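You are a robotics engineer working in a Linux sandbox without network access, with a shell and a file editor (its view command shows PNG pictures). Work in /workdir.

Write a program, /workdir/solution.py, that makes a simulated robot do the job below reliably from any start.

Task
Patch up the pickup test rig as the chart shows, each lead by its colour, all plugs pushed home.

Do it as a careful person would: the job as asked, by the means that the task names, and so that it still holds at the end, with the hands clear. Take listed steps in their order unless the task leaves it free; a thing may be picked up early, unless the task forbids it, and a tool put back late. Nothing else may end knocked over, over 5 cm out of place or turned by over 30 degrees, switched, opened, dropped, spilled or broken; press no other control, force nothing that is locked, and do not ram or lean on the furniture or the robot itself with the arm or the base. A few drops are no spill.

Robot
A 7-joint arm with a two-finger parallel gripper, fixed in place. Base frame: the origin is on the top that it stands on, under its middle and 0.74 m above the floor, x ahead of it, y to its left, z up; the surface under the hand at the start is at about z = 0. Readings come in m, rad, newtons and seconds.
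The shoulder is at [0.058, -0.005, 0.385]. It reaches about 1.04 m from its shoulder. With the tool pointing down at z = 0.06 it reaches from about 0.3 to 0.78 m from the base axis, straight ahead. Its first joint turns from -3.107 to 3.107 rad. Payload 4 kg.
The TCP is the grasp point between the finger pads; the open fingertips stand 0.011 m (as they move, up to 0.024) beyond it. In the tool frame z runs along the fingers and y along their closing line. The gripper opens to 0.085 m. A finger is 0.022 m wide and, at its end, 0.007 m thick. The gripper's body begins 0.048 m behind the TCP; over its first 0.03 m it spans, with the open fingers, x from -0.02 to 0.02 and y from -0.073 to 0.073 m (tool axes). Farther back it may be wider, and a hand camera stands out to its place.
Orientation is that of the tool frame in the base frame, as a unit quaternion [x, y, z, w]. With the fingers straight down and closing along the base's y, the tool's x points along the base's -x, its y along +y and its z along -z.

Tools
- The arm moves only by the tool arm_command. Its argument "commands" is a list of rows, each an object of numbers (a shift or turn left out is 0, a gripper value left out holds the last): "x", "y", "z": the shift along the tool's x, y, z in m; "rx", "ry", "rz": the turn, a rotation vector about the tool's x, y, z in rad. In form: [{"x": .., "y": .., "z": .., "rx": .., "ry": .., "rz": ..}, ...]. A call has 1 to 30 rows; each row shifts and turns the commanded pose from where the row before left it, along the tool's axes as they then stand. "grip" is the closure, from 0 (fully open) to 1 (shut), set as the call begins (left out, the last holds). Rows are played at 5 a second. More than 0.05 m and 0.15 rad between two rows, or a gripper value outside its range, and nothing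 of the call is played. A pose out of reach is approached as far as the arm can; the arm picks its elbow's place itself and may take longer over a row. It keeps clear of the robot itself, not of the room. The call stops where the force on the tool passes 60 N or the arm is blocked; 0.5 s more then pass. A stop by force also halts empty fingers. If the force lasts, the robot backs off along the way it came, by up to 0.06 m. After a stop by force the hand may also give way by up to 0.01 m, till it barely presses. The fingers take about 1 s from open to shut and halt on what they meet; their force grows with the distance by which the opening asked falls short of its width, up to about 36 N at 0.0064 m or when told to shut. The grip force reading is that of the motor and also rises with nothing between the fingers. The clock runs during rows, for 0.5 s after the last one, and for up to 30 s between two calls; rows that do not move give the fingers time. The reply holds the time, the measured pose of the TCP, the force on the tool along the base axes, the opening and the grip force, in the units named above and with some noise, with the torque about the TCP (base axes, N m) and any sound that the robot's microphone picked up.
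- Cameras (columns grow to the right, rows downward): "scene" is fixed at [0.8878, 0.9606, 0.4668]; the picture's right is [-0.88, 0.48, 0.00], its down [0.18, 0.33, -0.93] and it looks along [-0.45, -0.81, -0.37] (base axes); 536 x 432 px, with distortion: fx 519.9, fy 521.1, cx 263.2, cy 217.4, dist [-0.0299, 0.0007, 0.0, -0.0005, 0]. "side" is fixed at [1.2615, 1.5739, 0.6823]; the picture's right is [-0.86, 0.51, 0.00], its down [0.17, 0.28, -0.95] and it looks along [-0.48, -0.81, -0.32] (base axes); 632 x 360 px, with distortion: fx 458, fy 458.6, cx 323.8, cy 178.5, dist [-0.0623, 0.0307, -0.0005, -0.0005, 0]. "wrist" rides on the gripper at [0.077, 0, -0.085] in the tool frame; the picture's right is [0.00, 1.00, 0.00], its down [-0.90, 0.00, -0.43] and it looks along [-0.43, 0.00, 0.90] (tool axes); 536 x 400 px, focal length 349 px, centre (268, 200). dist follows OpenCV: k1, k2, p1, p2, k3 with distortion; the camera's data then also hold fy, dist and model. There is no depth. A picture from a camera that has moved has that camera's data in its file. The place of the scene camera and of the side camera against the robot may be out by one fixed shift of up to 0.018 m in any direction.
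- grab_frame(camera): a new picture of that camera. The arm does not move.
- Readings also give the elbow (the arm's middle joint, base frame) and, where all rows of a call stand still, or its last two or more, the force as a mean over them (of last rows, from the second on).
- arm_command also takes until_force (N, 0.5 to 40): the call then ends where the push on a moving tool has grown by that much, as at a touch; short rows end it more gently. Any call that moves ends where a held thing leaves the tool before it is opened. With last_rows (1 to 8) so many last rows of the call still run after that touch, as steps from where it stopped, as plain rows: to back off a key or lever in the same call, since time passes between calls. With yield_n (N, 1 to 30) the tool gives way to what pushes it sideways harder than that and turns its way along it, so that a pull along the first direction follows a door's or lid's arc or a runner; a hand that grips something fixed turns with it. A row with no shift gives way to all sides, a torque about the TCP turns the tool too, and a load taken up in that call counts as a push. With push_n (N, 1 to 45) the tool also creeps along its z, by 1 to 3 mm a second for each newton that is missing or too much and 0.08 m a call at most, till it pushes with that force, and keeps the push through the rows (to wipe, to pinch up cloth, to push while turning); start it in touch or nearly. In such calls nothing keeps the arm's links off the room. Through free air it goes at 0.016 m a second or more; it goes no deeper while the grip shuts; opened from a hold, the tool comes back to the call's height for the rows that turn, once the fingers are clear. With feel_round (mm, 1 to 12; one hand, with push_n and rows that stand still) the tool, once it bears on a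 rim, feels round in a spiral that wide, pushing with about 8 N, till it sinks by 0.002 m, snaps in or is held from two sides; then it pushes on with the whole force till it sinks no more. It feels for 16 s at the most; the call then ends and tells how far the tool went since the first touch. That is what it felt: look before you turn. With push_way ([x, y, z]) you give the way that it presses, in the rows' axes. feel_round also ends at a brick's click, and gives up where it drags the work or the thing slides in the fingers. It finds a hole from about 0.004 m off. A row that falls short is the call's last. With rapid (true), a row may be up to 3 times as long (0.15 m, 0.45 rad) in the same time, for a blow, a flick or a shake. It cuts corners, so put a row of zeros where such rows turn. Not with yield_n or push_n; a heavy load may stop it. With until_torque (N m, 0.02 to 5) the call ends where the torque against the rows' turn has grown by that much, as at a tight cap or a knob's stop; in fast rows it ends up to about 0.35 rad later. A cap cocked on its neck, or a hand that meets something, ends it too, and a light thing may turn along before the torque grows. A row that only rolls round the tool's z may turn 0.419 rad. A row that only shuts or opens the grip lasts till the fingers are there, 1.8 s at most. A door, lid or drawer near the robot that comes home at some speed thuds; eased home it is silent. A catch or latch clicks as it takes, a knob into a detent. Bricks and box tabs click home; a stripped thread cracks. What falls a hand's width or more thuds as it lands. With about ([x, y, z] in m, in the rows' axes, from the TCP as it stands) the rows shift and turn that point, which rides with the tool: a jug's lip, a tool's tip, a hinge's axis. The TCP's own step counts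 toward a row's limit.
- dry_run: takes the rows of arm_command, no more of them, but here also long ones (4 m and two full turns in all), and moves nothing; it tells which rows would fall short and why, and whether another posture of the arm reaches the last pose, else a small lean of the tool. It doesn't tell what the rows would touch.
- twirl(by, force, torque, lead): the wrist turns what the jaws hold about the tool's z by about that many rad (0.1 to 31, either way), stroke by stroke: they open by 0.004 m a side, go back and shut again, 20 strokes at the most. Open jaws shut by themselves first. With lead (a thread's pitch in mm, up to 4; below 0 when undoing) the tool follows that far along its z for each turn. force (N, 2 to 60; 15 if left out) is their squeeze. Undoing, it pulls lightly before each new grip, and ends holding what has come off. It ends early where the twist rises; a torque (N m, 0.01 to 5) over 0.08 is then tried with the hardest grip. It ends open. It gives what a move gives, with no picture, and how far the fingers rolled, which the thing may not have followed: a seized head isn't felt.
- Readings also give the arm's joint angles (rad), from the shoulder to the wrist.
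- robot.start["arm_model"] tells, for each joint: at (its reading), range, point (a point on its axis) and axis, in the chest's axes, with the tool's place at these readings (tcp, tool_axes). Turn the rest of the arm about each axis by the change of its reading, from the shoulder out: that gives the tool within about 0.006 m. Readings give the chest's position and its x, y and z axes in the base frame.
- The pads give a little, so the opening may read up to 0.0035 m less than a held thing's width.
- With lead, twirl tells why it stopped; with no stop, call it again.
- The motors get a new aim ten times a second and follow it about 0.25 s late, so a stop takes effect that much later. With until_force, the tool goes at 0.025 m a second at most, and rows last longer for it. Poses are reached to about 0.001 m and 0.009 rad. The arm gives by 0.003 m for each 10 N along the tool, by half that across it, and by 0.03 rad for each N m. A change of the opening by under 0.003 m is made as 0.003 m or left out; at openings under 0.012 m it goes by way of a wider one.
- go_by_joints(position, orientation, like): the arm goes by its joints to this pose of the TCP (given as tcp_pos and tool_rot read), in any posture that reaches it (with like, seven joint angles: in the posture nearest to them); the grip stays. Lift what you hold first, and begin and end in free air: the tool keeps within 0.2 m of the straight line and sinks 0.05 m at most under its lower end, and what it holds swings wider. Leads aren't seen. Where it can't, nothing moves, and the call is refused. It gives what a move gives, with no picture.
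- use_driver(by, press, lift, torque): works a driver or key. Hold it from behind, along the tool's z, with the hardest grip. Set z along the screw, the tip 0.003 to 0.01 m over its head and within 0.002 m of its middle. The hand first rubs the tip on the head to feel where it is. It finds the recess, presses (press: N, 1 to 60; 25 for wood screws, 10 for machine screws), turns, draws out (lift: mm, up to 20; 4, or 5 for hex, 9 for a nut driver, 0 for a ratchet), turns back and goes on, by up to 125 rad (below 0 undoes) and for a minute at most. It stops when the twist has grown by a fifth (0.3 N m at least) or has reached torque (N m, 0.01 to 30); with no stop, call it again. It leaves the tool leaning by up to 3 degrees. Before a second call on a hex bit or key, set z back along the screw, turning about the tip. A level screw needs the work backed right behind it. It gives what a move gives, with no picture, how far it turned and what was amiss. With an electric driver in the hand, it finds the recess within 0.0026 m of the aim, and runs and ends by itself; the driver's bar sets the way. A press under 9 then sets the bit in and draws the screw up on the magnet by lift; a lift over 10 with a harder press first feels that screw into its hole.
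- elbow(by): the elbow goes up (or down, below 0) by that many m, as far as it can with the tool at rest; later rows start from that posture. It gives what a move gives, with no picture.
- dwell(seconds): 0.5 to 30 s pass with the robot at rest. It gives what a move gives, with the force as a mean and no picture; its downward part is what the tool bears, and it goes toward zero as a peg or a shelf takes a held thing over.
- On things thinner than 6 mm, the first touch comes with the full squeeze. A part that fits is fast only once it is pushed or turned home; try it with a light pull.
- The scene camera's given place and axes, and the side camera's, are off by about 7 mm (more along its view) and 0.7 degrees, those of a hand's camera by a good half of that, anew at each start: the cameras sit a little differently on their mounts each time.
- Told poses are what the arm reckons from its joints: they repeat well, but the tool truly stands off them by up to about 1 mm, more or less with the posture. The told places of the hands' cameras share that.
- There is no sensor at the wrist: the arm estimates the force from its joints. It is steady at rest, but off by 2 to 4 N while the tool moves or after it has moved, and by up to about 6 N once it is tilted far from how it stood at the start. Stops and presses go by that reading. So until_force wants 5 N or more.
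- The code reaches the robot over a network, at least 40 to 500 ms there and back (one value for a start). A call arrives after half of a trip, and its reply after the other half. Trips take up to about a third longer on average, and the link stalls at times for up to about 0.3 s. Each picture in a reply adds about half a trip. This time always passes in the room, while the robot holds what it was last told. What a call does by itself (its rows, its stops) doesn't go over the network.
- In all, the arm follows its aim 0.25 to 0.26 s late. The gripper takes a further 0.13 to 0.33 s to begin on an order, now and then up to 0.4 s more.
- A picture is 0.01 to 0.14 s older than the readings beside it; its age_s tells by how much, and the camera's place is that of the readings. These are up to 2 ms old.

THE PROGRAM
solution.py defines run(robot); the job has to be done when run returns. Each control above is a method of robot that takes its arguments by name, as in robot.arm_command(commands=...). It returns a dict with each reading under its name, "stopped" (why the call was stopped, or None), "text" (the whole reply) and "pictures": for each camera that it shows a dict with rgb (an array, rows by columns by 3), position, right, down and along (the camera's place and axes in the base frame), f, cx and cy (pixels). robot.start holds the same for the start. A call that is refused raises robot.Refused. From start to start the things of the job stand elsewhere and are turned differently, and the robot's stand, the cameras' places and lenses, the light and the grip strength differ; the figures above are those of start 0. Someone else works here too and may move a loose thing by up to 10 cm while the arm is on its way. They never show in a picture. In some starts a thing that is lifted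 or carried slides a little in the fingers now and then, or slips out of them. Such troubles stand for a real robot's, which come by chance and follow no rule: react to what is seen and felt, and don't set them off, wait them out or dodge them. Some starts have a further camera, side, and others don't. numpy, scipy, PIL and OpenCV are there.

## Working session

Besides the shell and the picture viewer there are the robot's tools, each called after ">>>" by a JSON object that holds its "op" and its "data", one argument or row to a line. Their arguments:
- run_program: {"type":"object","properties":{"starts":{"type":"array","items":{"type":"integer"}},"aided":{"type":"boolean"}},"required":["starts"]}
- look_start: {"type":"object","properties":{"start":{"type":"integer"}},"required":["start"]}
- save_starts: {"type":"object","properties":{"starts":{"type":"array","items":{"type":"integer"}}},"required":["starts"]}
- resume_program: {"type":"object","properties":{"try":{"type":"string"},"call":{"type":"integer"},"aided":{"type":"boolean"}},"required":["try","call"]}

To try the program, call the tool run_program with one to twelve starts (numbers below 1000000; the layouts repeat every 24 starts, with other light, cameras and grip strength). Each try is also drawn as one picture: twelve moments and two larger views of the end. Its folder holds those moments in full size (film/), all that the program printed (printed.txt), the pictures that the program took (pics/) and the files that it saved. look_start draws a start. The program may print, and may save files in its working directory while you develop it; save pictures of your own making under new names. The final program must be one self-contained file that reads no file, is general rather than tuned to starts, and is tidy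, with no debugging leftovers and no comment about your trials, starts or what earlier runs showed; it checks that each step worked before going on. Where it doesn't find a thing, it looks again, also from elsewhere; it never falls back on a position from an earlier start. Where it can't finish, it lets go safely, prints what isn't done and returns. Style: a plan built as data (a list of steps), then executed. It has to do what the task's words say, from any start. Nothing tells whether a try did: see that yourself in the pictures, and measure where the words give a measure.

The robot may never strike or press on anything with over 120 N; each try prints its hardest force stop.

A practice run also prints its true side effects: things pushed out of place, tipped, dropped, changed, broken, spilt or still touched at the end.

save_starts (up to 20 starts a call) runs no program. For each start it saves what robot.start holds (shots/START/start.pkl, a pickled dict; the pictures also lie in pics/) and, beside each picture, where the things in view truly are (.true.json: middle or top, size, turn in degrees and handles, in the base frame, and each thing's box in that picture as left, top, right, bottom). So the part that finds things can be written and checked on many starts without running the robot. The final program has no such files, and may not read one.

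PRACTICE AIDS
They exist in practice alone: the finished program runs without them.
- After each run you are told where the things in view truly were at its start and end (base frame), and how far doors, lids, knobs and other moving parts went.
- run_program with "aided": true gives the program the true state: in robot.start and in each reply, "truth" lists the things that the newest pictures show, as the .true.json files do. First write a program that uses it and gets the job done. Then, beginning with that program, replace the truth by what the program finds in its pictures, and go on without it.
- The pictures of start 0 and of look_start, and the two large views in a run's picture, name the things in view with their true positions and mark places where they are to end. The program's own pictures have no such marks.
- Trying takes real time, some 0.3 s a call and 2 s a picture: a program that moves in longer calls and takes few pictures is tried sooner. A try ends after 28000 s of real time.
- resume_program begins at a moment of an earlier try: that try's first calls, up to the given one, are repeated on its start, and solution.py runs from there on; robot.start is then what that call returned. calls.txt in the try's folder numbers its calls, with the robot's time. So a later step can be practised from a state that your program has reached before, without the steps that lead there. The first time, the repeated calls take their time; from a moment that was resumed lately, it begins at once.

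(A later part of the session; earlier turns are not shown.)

```bash
cd /workdir && cat build.sh && wc -l src/*.py && cat src/p1.py
```

```text
#!/bin/bash
cd /workdir; cat src/p1.py src/p2.py src/p3.py src/p4.py > solution.py
cp solution.py sol.py
for f in "$@"; do cat src/$f.py >> solution.py; done
python3 -m py_compile solution.py
   27 src/dev.py
  227 src/p1.py
  454 src/p2.py
  132 src/p3.py
   36 src/p4.py
   15 src/x1.py
  891 total
"""Patch up the pickup test rig as its chart shows.

The hand camera finds the rig, its sockets, the chart and the leads. A lead is lifted by one
plug, its free end is laid on a clear part of the table, and both plugs are then pushed home.

Rig axes: a runs along the face from the first socket to the last, d out of the face, z up.
Plug axes: x runs from the cord to the pin and begins at the pin's tip, z is up.
A hand pose is (x, y, z, yaw, lean x, lean y); the camera looks the way of the yaw.
"""
import itertools

import cv2
import numpy as np
from scipy import ndimage
from scipy.optimize import least_squares
from scipy.spatial.transform import Rotation

# The robot.
SHOULDER = np.array([0.06, 0.0, 0.385])
WRIST_BACK = 0.3095
WRIST_RANGE = (0.258, 0.715)
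TWIST_RANGE = (-2 * np.pi - 0.3, 0.3)
FINGER_TIP = 0.024
FULL_OPENING = 0.0865
CAMERA_AT = np.array([0.0769, 0.0, -0.0852])
CAMERA_AXES = np.array([[0, 1, 0], [-0.9027, 0, -0.4303], [-0.4303, 0, 0.9027]]).T
DOWN = np.diag([-1.0, 1.0, -1.0])
UP = np.array([0.0, 0.0, 1.0])

# The rig and its leads.
RIG_HALF, RIG_DEPTH, RIG_HEIGHT = 0.22, 0.107, 0.086
SOCKET_Z = 0.042
SOCKET_A = (np.arange(12) - 5.5) * 0.036
PIN, BODY_END, PLUG_END, BODY_RADIUS = 0.014, 0.041, 0.05, 0.0055
CORD = 0.29


class Trouble(Exception):
    """A step did not work out."""


# ---------------------------------------------------------------- geometry

def grid(*axes):
    return np.stack(np.meshgrid(*axes, indexing="ij"), -1).reshape(-1, len(axes))


def wrap(angle):
    return (angle + np.pi) % (2 * np.pi) - np.pi


def heading(yaw):
    return np.array([np.cos(yaw), np.sin(yaw), 0.0])


def bearing(vector):
    return np.arctan2(vector[..., 1], vector[..., 0])


def turn(x=0.0, y=0.0, z=0.0):
    return Rotation.from_rotvec([x, y, z]).as_matrix()


def axes_of(poses):
    """Tool axes (as columns) of one pose or of many."""
    poses = np.asarray(poses, float)
    zero = np.zeros(poses.shape[:-1])
    lean = Rotation.from_rotvec(np.stack([poses[..., 4], poses[..., 5], zero], -1))
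    yaw = Rotation.from_rotvec(np.stack([zero, zero, poses[..., 3]], -1))
    return (lean * yaw).as_matrix() @ DOWN


def pose_of(position, axes, near=0.0):
    """The pose with these tool axes; of its yaws the one next to near."""
    swing = np.cross(-UP, axes[:, 2])
    size = np.linalg.norm(swing)
    lean = swing * np.arctan2(size, -axes[2, 2]) / max(size, 1e-12)
    yaw = bearing(-(turn(*-lean) @ axes[:, 0]))
    return np.r_[position, near + wrap(yaw - near), lean[:2]]


def shifted(pose, by):
    return pose + np.r_[by, 0, 0, 0]


def wrist_of(poses):
    """The wrist's middle as seen from the shoulder."""
    poses = np.asarray(poses)
    return poses[..., :3] - WRIST_BACK * axes_of(poses)[..., 2] - SHOULDER


def reach_margin(poses):
    wrist = wrist_of(poses)
    far = np.linalg.norm(wrist, axis=-1)
    aside = np.hypot(wrist[..., 0], wrist[..., 1])
    return np.minimum(np.minimum(far - WRIST_RANGE[0], WRIST_RANGE[1] - far), aside - 0.13)


def twist_of(poses):
    """The yaw against the way the arm points, which the last joint has to supply."""
    return np.asarray(poses)[..., 3] - bearing(wrist_of(poses))


def windings(pose):
    """The pose with each of the full turns that the last joint allows."""
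    turned = [pose + [0, 0, 0, 2 * np.pi * n, 0, 0] for n in range(-3, 4)]
    return [p for p in turned if TWIST_RANGE[0] <= twist_of(p) <= TWIST_RANGE[1]]


def within_reach(poses):
    """The poses, leaned towards or away from the shoulder as far as their reach needs it."""
    poses = np.array(poses, float)
    for _ in range(12):
        short = np.clip(-reach_margin(poses), 0, 0.03)
        if not np.any(short > 2e-4):
            break
        wrist = wrist_of(poses)
        way = bearing(wrist) + np.pi * (np.linalg.norm(wrist, axis=-1) > 0.6)
        poses[..., 4] -= np.sin(way) * short / WRIST_BACK
        poses[..., 5] += np.cos(way) * short / WRIST_BACK
    return poses


def outline(*sections):
    """Points on a solid that is given by its sections (z, x from, x to, y from, y to)."""
    points = []
    for first, second in zip(sections, sections[1:]):
        count = 2 + int(abs(first[0] - second[0]) / (0.008 if second[0] > -0.09 else 0.03))
        for z, x0, x1, y0, y1 in np.linspace(first, second, count):
            points.append(grid([x0, (x0 + x1) / 2, x1], [y0, (y0 + y1) / 2, y1], [z]))
    return np.vstack(points)


def finger_points(opening):
    """Points on the finger at the tool's +y and on its links."""
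    h = opening / 2
    tip = FINGER_TIP - 0.013 * max(0.0, (opening - 0.02) / 0.065) ** 2
    return outline((tip, -0.011, 0.011, h, h + 0.007),
                   (tip - 0.024, -0.011, 0.011, h, h + 0.013),
                   (tip - 0.038, -0.0135, 0.0135, h, h + 0.019),
                   (tip - 0.054, -0.014, 0.014, h, h + 0.033),
                   (-0.048, -0.02, 0.02, 0.0, max(0.056, h + 0.033)),
                   (-0.066, -0.02, 0.02, 0.0, max(0.068, h + 0.031)),
                   (-0.08, -0.02, 0.02, 0.0, max(0.066, h + 0.031)))


HAND_BODY = np.vstack([
    outline((-0.078, -0.03, 0.03, -0.04, 0.04), (-0.15, -0.038, 0.038, -0.038, 0.038),
            (-0.31, -0.04, 0.04, -0.04, 0.04)),
    outline((-0.074, 0.054, 0.1, -0.022, 0.022), (-0.12, 0.06, 0.11, -0.022, 0.022)),
    outline((-0.15, 0.04, 0.078, -0.046, 0.046), (-0.19, 0.04, 0.078, -0.046, 0.046))])


def hand_points(opening):
    finger = finger_points(opening)
    return np.vstack([finger, finger * [1, -1, 1], HAND_BODY])


def box_distance(points, low, high):
    out = np.maximum(np.asarray(low) - points, points - np.asarray(high))
    return np.linalg.norm(np.maximum(out, 0), axis=-1) + np.minimum(out.max(-1), 0)


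def stand_distance(points):
    """Distance from the robot's own plate, column and pole."""
    plate = box_distance(points, [-0.09, -0.145, -1], [0.122, 0.212, 0.108])
    column = np.hypot(points[..., 0] - SHOULDER[0], points[..., 1]) - 0.06
    column = np.maximum(column, points[..., 2] - 0.45)
    pole = np.hypot(points[..., 0] + 0.055, points[..., 1] - 0.155) - 0.05
    return np.minimum(plate, np.minimum(column, pole))


def rig_axes(yaw):
    """Rows: the rig's a, d and z. The yaw is the way that a plug is pushed in."""
    c, s, zero = np.cos(yaw), np.sin(yaw), np.zeros_like(yaw)
    rows = ([s, -c, zero], [-c, -s, zero], [zero, zero, zero + 1])
    return np.stack([np.stack(row, -1) for row in rows], -2)


class Rig:
    """Where the rig stands, which sockets are filled, and what the hand must keep clear of."""

    def __init__(self, x, y, yaw):
        self.filled = {}
        self.place(x, y, yaw)

    def place(self, x, y, yaw):
        self.origin, self.yaw, self.axes = np.array([x, y, 0.0]), yaw, rig_axes(yaw)

    def world(self, points):
        return np.asarray(points, float) @ self.axes + self.origin

    def local(self, points):
        return (np.asarray(points, float) - self.origin) @ self.axes.T

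    def socket(self, index, out=0.0):
        return self.world([SOCKET_A[index], out, SOCKET_Z])

    def solid_distance(self, points):
        """Distance from the rig's case and from what stands on it."""
        local = self.local(points)
        case = box_distance(local, [-RIG_HALF, -RIG_DEPTH, -1], [RIG_HALF, 0, RIG_HEIGHT])
        pickups = box_distance(local, [-0.216, -0.092, 0], [0.09, -0.014, 0.104])
        switch = box_distance(local, [0.12, -0.075, 0], [0.165, -0.03, 0.13])
        return np.minimum(case, np.minimum(pickups, switch))

    def distance(self, points, but=None):
        """Distance from all that stands above the table, but the plug in one socket."""
        local = self.local(points)
        near = np.minimum(self.solid_distance(points), stand_distance(points) - 0.004)
        ledge = box_distance(local, [-0.27, -1, -1], [0.27, -0.125, 0.1])
        sheet = local @ [0, 0.92, 0.39] + 0.08
        sheet = np.maximum(sheet, np.maximum(np.abs(local[..., 0]) - 0.29, local[..., 2] - 0.37))
        near = np.minimum(near, np.minimum(ledge, sheet))
        for index in self.filled:
            if index != but:
                off = local - [SOCKET_A[index], 0, SOCKET_Z]
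                off[..., 1] = np.maximum(off[..., 1] - (PLUG_END - PIN), 0)
                near = np.minimum(near, np.linalg.norm(off, axis=-1) - BODY_RADIUS)
        return near

    def clearance(self, poses, opening, but=None):
        """The hand's least distance from anything, for each pose; the tips may near the table."""
        poses, points = np.atleast_2d(poses), hand_points(opening)
        world = points @ axes_of(poses).transpose(0, 2, 1) + poses[:, None, :3]
        table = world[..., 2] + np.where(points[:, 2] > 0, 0.02, -0.004)
        return np.minimum(self.distance(world, but), table).min(1)
```

```bash
cd /workdir && cat src/p2.py
```

```text
# ---------------------------------------------------------------- pictures

# Colours as (log red/green, log green/blue), counted from the colour of the table's wood.
HUES = {"white": (-0.18, -0.31), "red": (0.83, -0.21), "yellow": (0.0, 0.72),
        "blue": (-0.58, -0.89), "green": (-0.73, 0.15), "purple": (0.32, -1.04)}


def ramp(value, low, high):
    return np.clip((value - low) / (high - low), 0, 1)


def tones_of(rgb):
    """Log brightness and the two log colour ratios."""
    c = np.log(rgb.astype(np.float32) + 12)
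    return np.stack([c.mean(-1), c[..., 0] - c[..., 1], c[..., 1] - c[..., 2]], -1)


def wood_tone(tones):
    """The table's tone among these, or None if too little of it is there."""
    light, red, yellow = tones.T
    tones = tones[(red < 1.2 * yellow) & (red > 0.25 * yellow) & (red + yellow > 0.3)
                  & (light > 4.0)]
    if len(tones) < 60:
        return None
    warmth = tones[:, 1] + tones[:, 2]
    return np.median(tones[warmth > 0.75 * np.percentile(warmth, 90)], 0)


class Picture:
    """One picture. mount is the camera's error (shift and turn in its own axes)."""

    def __init__(self, data, mount=None, wood=None):
        self.rgb = np.asarray(data["rgb"])
        self.size = np.array(self.rgb.shape[1::-1])
        self.focal = np.array([data["f"], data.get("fy", data["f"])])
        self.centre = np.array([data["cx"], data["cy"]]) - 0.5
        self.dist = np.asarray(data.get("dist", np.zeros(5)), float)
        self.told = (np.asarray(data["position"], float),
                     np.array([data["right"], data["down"], data["along"]], float).T)
        self.set_mount(np.zeros(6) if mount is None else mount)
        self.hidden = np.zeros(self.rgb.shape[:2], np.uint8)
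        tones = tones_of(self.rgb)
        table = grid(np.arange(-0.2, 0.9, 0.01), np.arange(-0.7, 0.8, 0.01), [0.0])
        radius = np.hypot(table[:, 0], table[:, 1])
        table = table[(radius > 0.2) & (radius < (0.65 if wood is None else 0.95))]
        own = wood_tone(self.sample(tones, table[self.shows(table)]))
        self.wood = next(w for w in (own, wood, np.array([5.0, 0.22, 0.38])) if w is not None)
        self.tones = (tones - self.wood).astype(np.float32)
        self.maps = {}

    def set_mount(self, mount):
        self.position = self.told[0] + self.told[1] @ mount[:3]
        self.axes = self.told[1] @ turn(*mount[3:])

    def tool(self):
        """The tool's position and axes when a hand camera's picture was taken."""
        axes = self.told[1] @ CAMERA_AXES.T
        return self.told[0] - axes @ CAMERA_AT, axes

    def project(self, points):
        seen = (points - self.position) @ self.axes
        flat = seen[..., :2] / np.maximum(seen[..., 2:], 1e-4)
        r2 = np.minimum((flat ** 2).sum(-1, keepdims=True), 1.5)
        return flat * (1 + r2 * (self.dist[0] + r2 * self.dist[1])) * self.focal + self.centre

    def sample(self, image, points):
        """The image's values where these points appear."""
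        pixels = np.clip(self.project(points), -1, self.size).astype(np.float32).reshape(-1, 2)
        count = len(pixels)
        pixels = np.pad(pixels, ((0, 1024 - count % 1024), (0, 0))).reshape(-1, 1024, 2)
        values = cv2.remap(image, pixels, None, cv2.INTER_LINEAR, borderMode=cv2.BORDER_REPLICATE)
        return values.reshape(-1, *image.shape[2:])[:count].reshape(
            points.shape[:-1] + image.shape[2:])

    def shows(self, points):
        pixels = self.project(points)
        inside = ((pixels >= 1) & (pixels <= self.size - 2)).all(-1)
        return inside & (self.sample(self.hidden, points) == 0)

    def cover(self, points, margin=3):
        """The part of the picture that a convex solid with these points covers."""
        mask = np.zeros_like(self.hidden)
        points = points[(points - self.position) @ self.axes[:, 2] > 0.015]
        if len(points) > 2:
            hull = cv2.convexHull(np.clip(self.project(points), -9000, 9000).astype(np.int32))
            cv2.fillConvexPoly(mask, hull, 255)
        return cv2.dilate(mask, np.ones((2 * margin + 1,) * 2, np.uint8))

    def hide_fingers(self, opening):
        position, axes = self.tool()
        finger = finger_points(opening)
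        for side, (low, high) in itertools.product((1, -1), ((-0.02, 0.03), (-0.07, -0.012))):
            part = finger[(finger[:, 2] > low) & (finger[:, 2] < high)] * [1, side, 1]
            if high < 0:
                part[:, 1] = side * np.maximum(np.abs(part[:, 1]), opening / 2 * 0.6)
            self.hidden |= self.cover(part @ axes.T + position, margin=10)

    def colour(self, name):
        """How much each pixel looks like a lead's colour, or like "black", from 0 to 1."""
        if name not in self.maps:
            light, hue = self.tones[..., 0], self.tones[..., 1:]
            if name == "black":
                vivid = np.max([self.colour(c) for c in HUES if c != "white"], 0)
                share = ramp(-light, 0.35, 0.85) * (1 - vivid)
            else:
                size = np.hypot(*HUES[name])
                way = np.array(HUES[name]) / size
                along, across = hue @ way, np.abs(hue @ [-way[1], way[0]])
                if name == "white":
                    share = ramp(along, 0.14, 0.27) * ramp(-across, -0.15, -0.08)
                    share *= ramp(light, -0.4, -0.1) * ramp(-along, -0.65, -0.5)
                else:
                    share = ramp(along, 0.18 + 0.12 * size, 0.18 + 0.4 * size)
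                    share *= ramp(0.45 * along - across, -0.05, 0.05)
            self.maps[name] = share.astype(np.float32)
        return self.maps[name]


# ---------------------------------------------------------------- the rig

def rig_looks():
    """Points on and round the rig: place, the way they face, tone, its spread, weight."""
    green = (-0.47, -0.25, -0.31, 0.25, 0.05, 0.08, 1.0)
    cream = (-0.12, -0.05, -0.11, 0.25, 0.04, 0.06, 0.7)
    gold = (0.1, -0.1, 0.05, 0.35, 0.12, 0.3, 1.5)
    wood = (0.0, 0.0, 0.0, 0.25, 0.04, 0.07, 0.5)
    black = (-0.8, -0.19, -0.28, 0.35, 0.06, 0.1, 1.0)
    span, top = np.linspace, [RIG_HEIGHT]
    parts = [(grid(span(-0.12, 0.205, 10), [-0.008, -0.098], top), (0, 0, 1), green),
             (grid([0.175, 0.213], [-0.02, -0.05, -0.08], top), (0, 0, 1), green),
             (grid(span(-0.21, 0.21, 10), [0], [0.02, 0.07]), (0, 1, 0), cream),
             (grid([-0.22], [-0.02, -0.09], [0.02, 0.07]), (-1, 0, 0), black),
             (grid([0.22], [-0.02, -0.09], [0.02, 0.07]), (1, 0, 0), black),
             (grid([-0.205, -0.185], span(-0.08, -0.03, 3), [0.1]), (0, 0, 1), gold),
             (grid([-0.16, -0.138], span(-0.08, -0.03, 3), [0.1]), (0, 0, 1), black),
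             (grid(span(-0.2, 0.2, 10), [0.03], [0]), (0, 1, 1), wood),
             (grid([-0.228], span(-0.1, -0.01, 4), top), (0, 0, 1), wood),
             (grid([0.228], span(-0.1, -0.01, 4), top), (0, 0, 1), wood),
             (grid([-0.26], span(-0.1, 0, 4), [0]), (-1, 0, 1), wood),
             (grid([0.26], span(-0.1, 0, 4), [0]), (1, 0, 1), wood)]
    return np.array([(*point, *way, *tone) for points, way, tone in parts for point in points])


def rig_match(picture, places):
    """How well the picture agrees with the rig standing at each place (x, y, yaw)."""
    looks, axes = rig_looks(), rig_axes(places[:, 2])
    points = looks[:, :3] @ axes + (places * [1, 1, 0])[:, None]
    sight = picture.position - points
    facing = (sight * (looks[:, 3:6] @ axes)).sum(-1) > 0.1 * np.linalg.norm(sight, axis=-1)
    tones = picture.sample(cv2.GaussianBlur(picture.tones, (0, 0), 1.0), points)
    like = np.exp(-0.5 * (((tones - looks[:, 6:9]) / looks[:, 9:12]) ** 2).sum(-1))
    return ((like - 0.2) * looks[:, 12] * (facing & picture.shows(points))).sum(1)


def climb(score, starts, steps):
    """Improve each start on ever finer grids; returns the places and their scores."""
    places = np.atleast_2d(starts)
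    offsets = grid(*[np.arange(-2, 3)] * places.shape[1])
    offsets = offsets[np.argsort(np.abs(offsets).sum(1), kind="stable")]
    for step in steps:
        tried = places[:, None] + offsets * step
        scores = score(tried.reshape(-1, places.shape[1])).reshape(len(places), -1)
        places = tried[np.arange(len(places)), scores.argmax(1)]
    return places, scores.max(1)


def find_rig(pictures):
    """The rig's rough place (x, y, yaw) and how well it fits, or None."""
    def score(places):
        parts = np.array_split(places, 1 + len(places) // 3000)
        return np.concatenate([sum(rig_match(p, part) for p in pictures) for part in parts])

    tops = grid(np.arange(-0.3, 0.85, 0.025), np.arange(-0.7, 0.85, 0.025), [RIG_HEIGHT])
    radius = np.hypot(tops[:, 0], tops[:, 1])
    tops = tops[(radius > 0.22) & (radius < 0.85)]
    likely = np.zeros(len(tops), bool)
    for picture in pictures:
        tones = cv2.GaussianBlur(picture.tones, (0, 0), 1.0)
        dark = ((tones[..., 1] < -0.17) & (tones[..., 0] < -0.15)).astype(np.uint8)
        dark = cv2.dilate(dark, np.ones((7, 7), np.uint8))
        likely |= picture.shows(tops) & (picture.sample(dark, tops) > 0)
    if not likely.any():
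        return None
    places = np.array([[*(top - heading(yaw) * RIG_DEPTH / 2)[:2], yaw] for top in tops[likely]
                       for yaw in np.arange(48) * np.pi / 24])
    steps = [np.array([s, s, 4 * s]) for s in (0.008, 0.004, 0.002)]
    places, scores = climb(score, places[np.argsort(-score(places))[:12]], steps)
    return (places[scores.argmax()], scores.max()) if scores.max() > 10 else None


def spot_contrast(picture, rig_axes_, points):
    """How much darker than a ring round it each point of the rig's face is."""
    angles = np.arange(8) * np.pi / 4
    ring = 0.0045 * np.c_[np.cos(angles), np.zeros(8), np.sin(angles)] @ rig_axes_
    light = np.ascontiguousarray(picture.tones[..., 0])
    around = np.sort(picture.sample(light, points[..., None, :] + ring), -1)
    return around[..., 1] - picture.sample(light, points)


def find_hole(picture, rig, index, reach):
    """A socket's middle on the rig's face, looked for within reach of where it should be."""
    span = np.arange(-reach, reach + 1e-6, 0.0005)
    points = rig.socket(index) + grid(span, [0], span) @ rig.axes
    contrast = spot_contrast(picture, rig.axes, points)
    middle, light = points[contrast.argmax()], np.ascontiguousarray(picture.tones[..., 0])
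    if contrast.max() < 0.22:
        return None
    patch = grid(np.linspace(-1, 1, 21), [0], np.linspace(-1, 1, 21))
    patch = 0.004 * patch[np.linalg.norm(patch, axis=1) <= 1] @ rig.axes
    for _ in range(3):
        values = picture.sample(light, middle + patch)
        weight = np.maximum(0.6 * np.percentile(values, 80) + 0.4 * values.min() - values, 0)
        middle = middle + weight @ patch / (weight.sum() + 1e-9)
    return middle


def align_to_holes(picture, rig):
    """Shift the rig so that its sockets fall on the row of dark spots in the picture."""
    span = np.arange(-0.016, 0.0161, 0.001)
    tried = grid(span, span * 1.3, np.arange(-0.06, 0.061, 0.005))
    along = SOCKET_A + tried[:, :1]
    local = np.stack([along, tried[:, 1:2] + tried[:, 2:] * SOCKET_A, 0 * along + SOCKET_Z], -1)
    contrast = spot_contrast(picture, rig.axes, rig.world(local))
    a, d, angle = tried[np.clip(contrast, 0, 0.6).sum(1).argmax()]
    rig.place(*rig.world([a, d, 0])[:2], rig.yaw - angle)


def sight_holes(picture, rig, reach):
    """The pixel of each empty socket that the picture shows."""
    found = {}
    for index in range(len(SOCKET_A)):
        around = rig.socket(index) + grid([-0.008, 0.008], [0], [-0.008, 0.008]) @ rig.axes
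        if index not in rig.filled and picture.shows(around).all():
            middle = find_hole(picture, rig, index, reach)
            if middle is not None:
                found[index] = picture.project(middle)
    return found


def calibrate(sightings, rig):
    """Fit the rig's place and the camera's mount to sightings [(picture, {socket: pixel})]."""
    def misfit(values):
        rig.place(*values[6:9])
        sway = values[9:].reshape(-1, 3)
        errors = [values[:3] / 0.003, values[3:6] / 0.006, sway.ravel() / 0.0005]
        for (picture, pixels), shift in zip(sightings, sway):
            picture.set_mount(values[:6])
            holes = np.array([rig.socket(index) for index in pixels]) + shift
            errors.append((picture.project(holes) - list(pixels.values())).ravel() / 0.25)
        return np.concatenate(errors)

    first = np.r_[np.zeros(6), rig.origin[:2], rig.yaw, np.zeros(3 * len(sightings))]
    values = least_squares(misfit, first, x_scale=0.001).x
    values = least_squares(misfit, values, x_scale=0.001, loss="soft_l1", f_scale=2).x
    return values[:6], np.sqrt(np.mean(misfit(values) ** 2))


# ---------------------------------------------------------------- the chart

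def read_chart(picture, rig):
    """Which two sockets each colour joins, from the chart's row of dots; None if unclear."""
    rise = np.array([0, -0.42, 0.91])
    cells = grid(np.arange(0.36, -0.04, -0.001), np.arange(-0.33, 0.33, 0.001))
    local = np.array([0, -0.17, 0.07]) + cells[:, :1] * rise + cells[:, 1:] * [1, 0, 0]
    points = rig.world(local).reshape(400, -1, 3)
    seen, dots = picture.shows(points), []
    for colour in HUES:
        if colour != "white":
            share = picture.sample(picture.colour(colour), points) * seen
            fill = cv2.GaussianBlur(share, (0, 0), 4.5)
            for _ in range(2):
                row, column = np.unravel_index(fill[:230].argmax(), fill[:230].shape)
                if fill[row, column] < 0.45:
                    return None
                dots.append((column, row, colour))
                cv2.circle(fill, (int(column), int(row)), 25, 0, -1)
    columns, rows, colours = zip(*sorted(dots))
    line = np.polyfit(columns, rows, 1)
    gaps = np.diff(columns)
    slots = np.r_[0, np.cumsum(np.round(gaps / np.median(gaps)))].astype(int)
    spacing = np.polyfit(slots, columns, 2)
    if (np.abs(np.polyval(line, columns) - rows).max() > 5 or slots[-1] >= len(SOCKET_A)
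            or np.abs(np.polyval(spacing, slots) - columns).max() > 4 or len(set(slots)) < 10):
        return None

    # The white dots fill the gaps, and the slots at either end that still lie on the sheet.
    paper = picture.sample(picture.colour("white"), points) * seen

    def on_sheet(slot):
        column = np.polyval(spacing, slot)
        row, column = int(np.polyval(line, column)), int(column)
        patch = paper[max(row - 12, 0):row + 12, max(column - 12, 0):max(column + 12, 0)]
        return patch.mean() if patch.size else 0.0

    spare = len(SOCKET_A) - 1 - slots[-1]
    fits = [min(on_sheet(-first), on_sheet(slots[-1] + spare - first), 1) if 0 < first < spare
            else on_sheet(-first if first else slots[-1] + spare) for first in range(spare + 1)]
    first = int(np.argmax(fits))
    if spare and fits[first] - sorted(fits)[-2] < 0.12:
        return None
    named = dict(zip(slots + first, colours))
    return {colour: [k for k in range(len(SOCKET_A)) if named.get(k, "white") == colour]
            for colour in HUES}


# ---------------------------------------------------------------- the leads

def plug_looks():
    """Points (x, y, height of the surface) on a plug's body, beside it, ahead, on its boot."""
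    body = grid(-np.linspace(PIN + 0.0013, BODY_END - 0.0022, 9), np.linspace(-0.0042, 0.0042, 5))
    body = np.c_[body, np.sqrt(BODY_RADIUS ** 2 - body[:, 1] ** 2)]
    beside = grid(-np.linspace(PIN + 0.002, BODY_END - 0.002, 6), [-0.007, 0.007], [0.0])
    ahead = grid([-PIN + 0.0015, -PIN + 0.004], [-0.0035, 0.0035], [0.0043])
    boot = grid(-np.linspace(BODY_END + 0.0015, PLUG_END - 0.001, 4), [-0.0015, 0.0015], [0.003])
    return body, beside, ahead, boot


def plug_shares(picture, colour, tips, ways):
    """For plugs with these tips and ways: the colour on, beside and ahead of the body, and
    the black of the boot. Each is a share from 0 to 1."""
    sight = picture.position - (tips - 0.028 * ways)
    ahead = (sight * ways).sum(-1, keepdims=True)
    front = sight - ahead * ways
    front /= np.linalg.norm(front, axis=-1, keepdims=True)
    shares = []
    for part, (points, name) in enumerate(zip(plug_looks(), (colour, colour, colour, "black"))):
        up = np.where(ahead > 0, -front, front) if part == 2 else front
        axes = np.stack([ways, np.cross(front, ways), up], 1)
        shares.append(picture.sample(picture.colour(name), points @ axes + tips[:, None]).mean(1))
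    return np.array(shares)


def plug_score(shares):
    return np.array([1.0, -0.35, -0.3, 0.6]) @ shares


class Plug:
    """A plug: its colour, its pin's tip, and the way that it points."""

    def __init__(self, colour, tip, way, score=0.0):
        self.colour, self.tip, self.way, self.score = colour, tip, way, score
        self.middle = tip - way * (PIN + BODY_END) / 2


def fit_lying_plugs(picture, colour, middles):
    """The plugs of this colour that lie on the table near these middles."""
    def lines(places):
        ways = np.c_[np.cos(places[:, 2]), np.sin(places[:, 2]), np.zeros(len(places))]
        return places * [1, 1, 0] + UP * BODY_RADIUS + ways * (PIN + BODY_END) / 2, ways

    def score(places):
        return plug_score(plug_shares(picture, colour, *lines(places)))

    starts = []
    for middle in middles:
        tried = np.array([[*(middle + heading(yaw) * slide)[:2], yaw]
                          for yaw in np.arange(32) * np.pi / 16 for slide in (-0.007, 0, 0.007)])
        starts.append(tried[score(tried).argmax()])
    steps = [np.array([s, s, 40 * s]) for s in (0.002, 0.001, 0.0004)]
    places, scores = climb(score, starts, steps)
    tips, ways = lines(places)
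    body, beside, _, boot = plug_shares(picture, colour, tips, ways)
    plugs = []
    for k in np.argsort(-scores):
        plug = Plug(colour, tips[k], ways[k], scores[k])
        whole = picture.shows(tips[k] - np.outer([PIN, 0.03, PLUG_END], ways[k])).all()
        if whole and body[k] > 0.6 and boot[k] > 0.3 and beside[k] < 0.65 and scores[k] > 0.8:
            if all(np.linalg.norm(plug.middle - other.middle) > 0.0095 for other in plugs):
                plugs.append(plug)
    return plugs


class Table:
    """What was last seen on the table round the rig, in cells along the rig's a and d."""

    CELL = 0.0015
    UNSEEN, BARE, OTHER = 0, 1, 2
    CODES = {colour: 3 + k for k, colour in enumerate(HUES)}

    def __init__(self, rig):
        self.rig, self.plugs = rig, []
        a, d = np.arange(-0.63, 0.63, self.CELL), np.arange(-0.26, 0.47, self.CELL)
        self.corner = np.array([a[0], d[0]])
        self.points = rig.world(grid(a, d, [0.003])).reshape(len(a), len(d), 3)
        self.free = rig.distance(self.points) > -0.002
        self.cells = np.zeros((len(a), len(d)), np.uint8)

    def at(self, points, layer=None):
        index = np.rint((self.rig.local(points)[..., :2] - self.corner) / self.CELL).astype(int)
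        index = np.clip(index, 0, np.array(self.cells.shape) - 1)
        return (self.cells if layer is None else layer)[index[..., 0], index[..., 1]]

    def hide_solids(self, picture):
        span = np.linspace
        case = grid(span(-RIG_HALF, RIG_HALF, 12), [-RIG_DEPTH, 0], [0, RIG_HEIGHT])
        pickups = grid([-0.216, -0.12], [-0.092, -0.014], [0.104])
        chart = grid(span(-0.27, 0.27, 12), [-0.14, -0.33], [0, 0.1])
        plate = grid(span(-0.09, 0.12, 6), span(-0.14, 0.21, 8), [0.06, 0.108])
        column = grid([0.01, 0.11], [-0.05, 0.05], span(0.1, 0.45, 12))
        for solid in (*map(self.rig.world, (case, pickups, chart)), plate, column):
            picture.hidden |= picture.cover(solid, margin=1)

    def update(self, picture):
        """Take in a hand camera's picture; returns the lying plugs that it shows."""
        self.hide_solids(picture)
        sight = picture.position - self.points
        seen = self.free & picture.shows(self.points)
        seen &= np.linalg.norm(sight, axis=-1) < min(0.62, 2.2 * picture.position[2])
        tones = picture.sample(cv2.GaussianBlur(picture.tones, (0, 0), 0.8), self.points)
        woody = (np.abs(tones[..., 1]) < 0.14) & (np.abs(tones[..., 2]) < 0.24)
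        cells = np.where(woody & (tones[..., 0] > -0.95), self.BARE, self.OTHER)
        found = []
        for colour, code in self.CODES.items():
            share = picture.sample(picture.colour(colour), self.points) * seen
            cells[share > 0.4] = code
            thick = cv2.GaussianBlur(share, (0, 0), 0.004 / self.CELL)
            peaks = np.argwhere((thick > 0.56) & (thick == ndimage.maximum_filter(thick, 7)))
            peaks = peaks[np.argsort(-thick[tuple(peaks.T)])[:40]]
            if len(peaks):
                found += fit_lying_plugs(picture, colour, self.points[tuple(peaks.T)])
        self.cells[seen] = cells[seen]
        found = [plug for plug in found if not self.is_plugged(plug, picture)]
        inner = ndimage.binary_erosion(seen, iterations=10)
        self.plugs = found + [
            old for old in self.plugs if not self.at(old.middle, inner) and not any(
                new.colour == old.colour and np.linalg.norm(new.middle - old.middle) < 0.02
                for new in found)]
        return found

    def is_plugged(self, plug, picture):
        """Is this only the image of a plug that sits in a socket?"""
        pixel = picture.project(plug.middle)
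        size = picture.focal[0] / np.linalg.norm(plug.middle - picture.position)
        return any(np.linalg.norm(picture.project(self.rig.socket(index, 0.0135)) - pixel)
                   < 0.012 * size for index, colour in self.rig.filled.items()
                   if colour == plug.colour)

    def of_colour(self, colour):
        return [plug for plug in self.plugs if plug.colour == colour]

    def forget(self, colour):
        """The lead has been moved."""
        self.plugs = [plug for plug in self.plugs if plug.colour != colour]
        own = ndimage.binary_dilation(self.cells == self.CODES[colour], iterations=6)
        self.cells[own & np.isin(self.cells, (self.OTHER, self.CODES[colour]))] = self.BARE

    def room(self):
        """For each cell, how far it is to anything but bare table."""
        taken = ndimage.binary_opening(self.cells == self.OTHER, iterations=2)
        taken |= (self.cells > self.OTHER) | (self.cells == self.UNSEEN) | ~self.free
        taken[[0, -1]] = taken[:, [0, -1]] = True
        return ndimage.distance_transform_edt(~taken) * self.CELL
```

```bash
cd /workdir && cat src/p3.py src/p4.py src/dev.py src/x1.py mont.py geo.py
```

```text
# ---------------------------------------------------------------- motion

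def course(poses, step, blend):
    """Poses, one for each row, along straight legs; blend rows round off ends and corners.

    step is the length of a row, one for all legs or one for each.
    """
    poses = np.asarray(poses, float)
    legs = np.diff(poses, axis=0)
    angles = np.hypot(legs[:, 3], np.linalg.norm(legs[:, 4:], axis=1))
    rows = np.maximum(np.linalg.norm(legs[:, :3], axis=1) / step, angles / 0.135)
    times = np.r_[0, np.cumsum(rows + 1e-6)]
    ticks = np.linspace(0, times[-1], int(np.ceil(times[-1])) + 1)[1:]
    dense = np.stack([np.interp(ticks, times, column) for column in poses.T], 1)
    padded = np.vstack([[poses[0]] * (blend - 1) + list(dense) + [poses[-1]] * (blend - 1)])
    return np.lib.stride_tricks.sliding_window_view(padded, blend, axis=0).mean(-1)


def rows_along(start, poses, most=(0.049, 0.148)):
    """Command rows from the start through the poses, none longer than most (m, rad)."""
    rows, here = [], start
    for pose in poses:
        angle = Rotation.from_matrix(axes_of(here).T @ axes_of(pose)).magnitude()
        parts = 1 + int(max(np.linalg.norm(pose[:3] - here[:3]) / most[0], angle / most[1]))
        for there in np.linspace(here, pose, parts + 1)[1:]:
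            axes = axes_of(here)
            twist = Rotation.from_matrix(axes.T @ axes_of(there)).as_rotvec()
            values = map(float, [*axes.T @ (there[:3] - here[:3]), *twist])
            rows.append(dict(zip(("x", "y", "z", "rx", "ry", "rz"), values)))
            here = there
    return rows


class Arm:
    """Moves the hand, and keeps track of the pose that it was last told."""

    def __init__(self, robot):
        self.robot, self.reply, self.heard = robot, robot.start, ""
        self.opening = FULL_OPENING
        self.aim = np.zeros(6)
        pose = self.pose()
        twist = robot.start["joint angles"][6] - np.pi
        self.aim = pose_of(pose[:3], axes_of(pose), bearing(wrist_of(pose)) + twist)

    def pose(self):
        axes = Rotation.from_quat(self.reply["tool_rot"]).as_matrix()
        return pose_of(self.reply["tcp_pos"], axes, self.aim[3])

    def width(self):
        return self.reply["gripper_width"]

    def force(self):
        return np.array(self.reply["contact_force"])

    def call(self, rows, **options):
        grip = float(np.clip(1 - self.opening / FULL_OPENING, 0, 1))
        self.reply = self.robot.arm_command(commands=rows, grip=grip, **options)
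        self.heard += str(self.reply.get("heard") or "")
        return self.reply["stopped"]

    def grip(self, opening):
        self.opening = opening
        self.call([{"x": 0.0}])

    def can_follow(self, poses):
        """Ask the arm whether its joints allow these poses in turn."""
        keep = np.unique(np.linspace(0, len(poses) - 1, min(len(poses), 14)).round().astype(int))
        rows = rows_along(self.aim, poses[keep], most=(1.0, 1.5))
        try:
            return not self.robot.dry_run(commands=rows).get("would fall short")
        except self.robot.Refused:
            return False

    def follow(self, poses, until_force=None):
        """Go through the poses. Returns True if the force asked for ended the move."""
        options = {"until_force": until_force} if until_force else {}
        for part in np.array_split(poses, 1 + (len(rows_along(self.aim, poses)) - 1) // 30):
            rows = rows_along(self.aim, part)
            start = self.aim
            for first in range(0, len(rows), 30):
                stopped = self.call(rows[first:first + 30], **options)
                if stopped:
                    break
            self.aim = part[-1]
            if stopped:
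                passed = np.vstack([start, part])
                gap = np.linalg.norm(passed[:, :3] - self.reply["tcp_pos"], axis=1)
                gap += 0.1 * np.abs(wrap(passed[:, 3] - self.pose()[3]))
                self.aim = passed[gap.argmin()]
                self.aim = self.pose()
                if until_force and "as much as was asked" in stopped:
                    return True
                raise Trouble("the arm was stopped: " + stopped)
        return False

    def line(self, pose, step=0.02, blend=1, until_force=None):
        return self.follow(course([self.aim, pose], step, blend), until_force)

    def nudge(self, by, **options):
        return self.line(shifted(self.aim, by), **options)

    def settle(self, pose, tolerance=0.0009):
        """Go to the pose and take out what the joints' friction leaves over."""
        self.line(pose, step=0.012, blend=2)
        for _ in range(2):
            error = pose[:3] - self.pose()[:3]
            if np.linalg.norm(error) < tolerance:
                break
            self.nudge(0.8 * error)


def around_column(start, end):
    """Legs from start to end that bend round the robot's column."""
    poses = np.linspace(start, end, 9)
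    off = poses[:, :2] - SHOULDER[:2]
    radius = np.linalg.norm(off, axis=1)
    ends = np.minimum(radius[[0, -1]], 0.23)
    least = np.interp(np.arange(9), [0, 2, 6, 8], [ends[0], 0.23, 0.23, ends[1]])
    if np.linalg.norm(end[:2] - start[:2]) > 0.1:
        poses[:, :2] = SHOULDER[:2] + off * (np.maximum(radius, least) / radius)[:, None]
    return list(poses)


def routes(start, end, height):
    """Ways from start to end, the short ones first: up to a height, across, and down."""
    low = max(height, min(start[2], end[2]))
    for z in sorted({round(max(low, level), 3) for level in (0, 0.11, 0.17, 0.25, 0.34, 0.44)}):
        rise = shifted(start, UP * max(0.0, z - start[2]))
        drop = shifted(end, UP * max(0.0, z - end[2]))
        yield [start] + around_column(rise, drop) + [end]


# ---------------------------------------------------------------- the job

class Job:
    def __init__(self, robot):
        self.robot, self.arm = robot, Arm(robot)
        self.mount, self.wood = np.zeros(6), None
        self.rig = self.table = self.wiring = None

    def picture(self):
        data = self.robot.grab_frame(camera="wrist")["pictures"]["wrist"]
        picture = Picture(data, self.mount, self.wood)
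        self.wood = picture.wood
        return picture

    def view(self):
        picture = self.picture()
        picture.hide_fingers(self.arm.width())
        return picture

    def travel(self, goal, height=0.0, step=0.045, margin=0.012):
        """Move through free air to the goal, whichever way round the wrist has to turn."""
        arm = self.arm
        for end in sorted(windings(goal), key=lambda pose: abs(pose[3] - arm.aim[3])):
            opening = max(arm.opening, arm.width())
            need = min(margin, *(self.rig.clearance([arm.aim, end], opening) - 0.002))
            for legs in routes(arm.aim, end, height):
                poses = within_reach(course(legs, step, 3))
                if self.rig.clearance(poses, opening).min() >= need and arm.can_follow(poses):
                    return arm.follow(poses)
        raise Trouble("no clear way there")

    def rig_pose(self, a, d, z, yaw=0.0, tilt=0.0):
        axes = turn(z=self.rig.yaw + yaw) @ turn(y=-tilt) @ DOWN
        return within_reach(pose_of(self.rig.world([a, d, z]), axes))


# ================================================================ development aids
import pickle, time as _time, os as _os, traceback as _tb
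_log = open("log.txt", "w"); _T0 = _time.time(); _N = [0]; _J = [None]
np.set_printoptions(precision=4, suppress=True, linewidth=200)
def log(*a): print(*a, file=_log, flush=True)
class Spy:
    def __init__(s, r): s.r = r; s.start = r.start; s.Refused = r.Refused; s.n = 0
    def __getattr__(s, name):
        def f(**k):
            s.n += 1
            r = getattr(s.r, name)(**k)
            if name == "grab_frame":
                d = dict(r["pictures"][k["camera"]]); d.pop("rgb"); j = _J[0]
                d["width"] = j.arm.width(); d["mount"] = j.mount; d["truth"] = r.get("truth")
                d["rig"] = None if j.rig is None else (j.rig.origin[0], j.rig.origin[1], j.rig.yaw, dict(j.rig.filled))
                pickle.dump(d, open("p%03d.pkl" % s.n, "wb")); log("  #%d picture" % s.n)
            elif name == "dry_run":
                if r.get("would fall short"): log("  #%d dry:" % s.n, r["would fall short"][:260])
            else:
                log("  #%d %s t=%.0f n=%d p=%s F=%s w=%.4f q=%s %s %s" % (s.n, name[:3], r["t"], len(k.get("commands", [])), r["tcp_pos"], r["contact_force"], r["gripper_width"], np.round(r["joint angles"], 1).tolist(), (r["stopped"] or "")[:110], r.get("heard", "")))
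            return r
        return f
_init = Job.__init__
def _init2(self, robot): _J[0] = self; _init(self, Spy(robot))
Job.__init__ = _init2
def run(robot):
    j=Job(robot); arm=j.arm
    pics=[Picture(d) for d in robot.start['pictures'].values()]
    place,s=find_rig(pics); log('coarse',place,s); j.rig=rig=Rig(*place)
    j.travel(j.rig_pose(0,0.12,0.33),height=0.36)
    p=j.view(); place,s=find_rig([p]); log('wrist',place,s); rig.place(*place)
    align_to_holes(p,rig); h=sight_holes(p,rig,0.002); log(rig.origin,rig.yaw,len(h)); S=[(p,h)]
    for pose in ((0,-0.02,0.4,0,0.6),):
        j.travel(j.rig_pose(*pose)); log(read_chart(j.view(),rig))
    for pose in ((-0.33,0.2,0.3,-0.5),(-0.12,0.06,0.1,-0.6),(0.12,0.06,0.1,0.6),(0.33,0.2,0.3,0.5)):
        try:
            j.travel(j.rig_pose(*pose)); p=j.view(); h=sight_holes(p,rig,0.006); log(len(h))
            if len(h)>1: S.append((p,h)); j.mount,e=calibrate(S,rig); log(j.mount,e,rig.origin,rig.yaw)
        except Trouble as t: log('TROUBLE',t)
    print(_time.time()-_T0)
import sys, cv2, numpy as np
def mont(files,out,cols,scale=1.0,labels=None):
    ims=[]
    for i,f in enumerate(files):
        im=cv2.imread(f) if isinstance(f,str) else f.copy()
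        if scale!=1: im=cv2.resize(im,None,fx=scale,fy=scale,interpolation=cv2.INTER_CUBIC if scale>1 else cv2.INTER_AREA)
        cv2.putText(im,str(labels[i] if labels else i),(5,20),0,0.6,(0,255,255),2)
        ims.append(im)
    h=max(i.shape[0] for i in ims); w=max(i.shape[1] for i in ims)
    rows=(len(ims)+cols-1)//cols
    M=np.zeros((rows*h,cols*w,3),np.uint8)
    for k,i in enumerate(ims):
        r,c=divmod(k,cols); M[r*h:r*h+i.shape[0],c*w:c*w+i.shape[1]]=i
    cv2.imwrite(out,M)
import numpy as np, cv2, pickle, json
from scipy.spatial.transform import Rotation as Rot
def load(i): return pickle.load(open(f'/workdir/shots/{i}/start.pkl','rb'))
def camR(p): return np.array([p['right'],p['down'],p['along']],float).T
def K(p): return np.array([[p['f'],0,p['cx']],[0,p.get('fy',p['f']),p['cy']],[0,0,1.]])
def proj(p,X):
    X=np.asarray(X,float).reshape(-1,3); Y=(X-np.array(p['position']))@camR(p)
    d=np.array(p.get('dist',np.zeros(5)),float)
    return cv2.projectPoints(Y,np.zeros(3),np.zeros(3),K(p),d)[0].reshape(-1,2)
def ray(p,uv):
    uv=np.asarray(uv,float).reshape(-1,1,2)
    n=cv2.undistortPoints(uv,K(p),np.array(p.get('dist',np.zeros(5)),float)).reshape(-1,2)
    return np.c_[n,np.ones(len(n))]@camR(p).T
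def hit(p,uv,z):
    d=ray(p,uv); o=np.array(p['position']); return o+d*((z-o[2])/d[:,2:3])
def ortho(p,z,x0,x1,y0,y1,res):
    xs=np.arange(x1,x0,-res); ys=np.arange(y1,y0,-res)
    X,Y=np.meshgrid(xs,ys,indexing='ij')
    uv=proj(p,np.c_[X.ravel(),Y.ravel(),np.full(X.size,z)]).reshape(*X.shape,2).astype(np.float32)
    return cv2.remap(p['rgb'],uv[...,0],uv[...,1],cv2.INTER_CUBIC)
```

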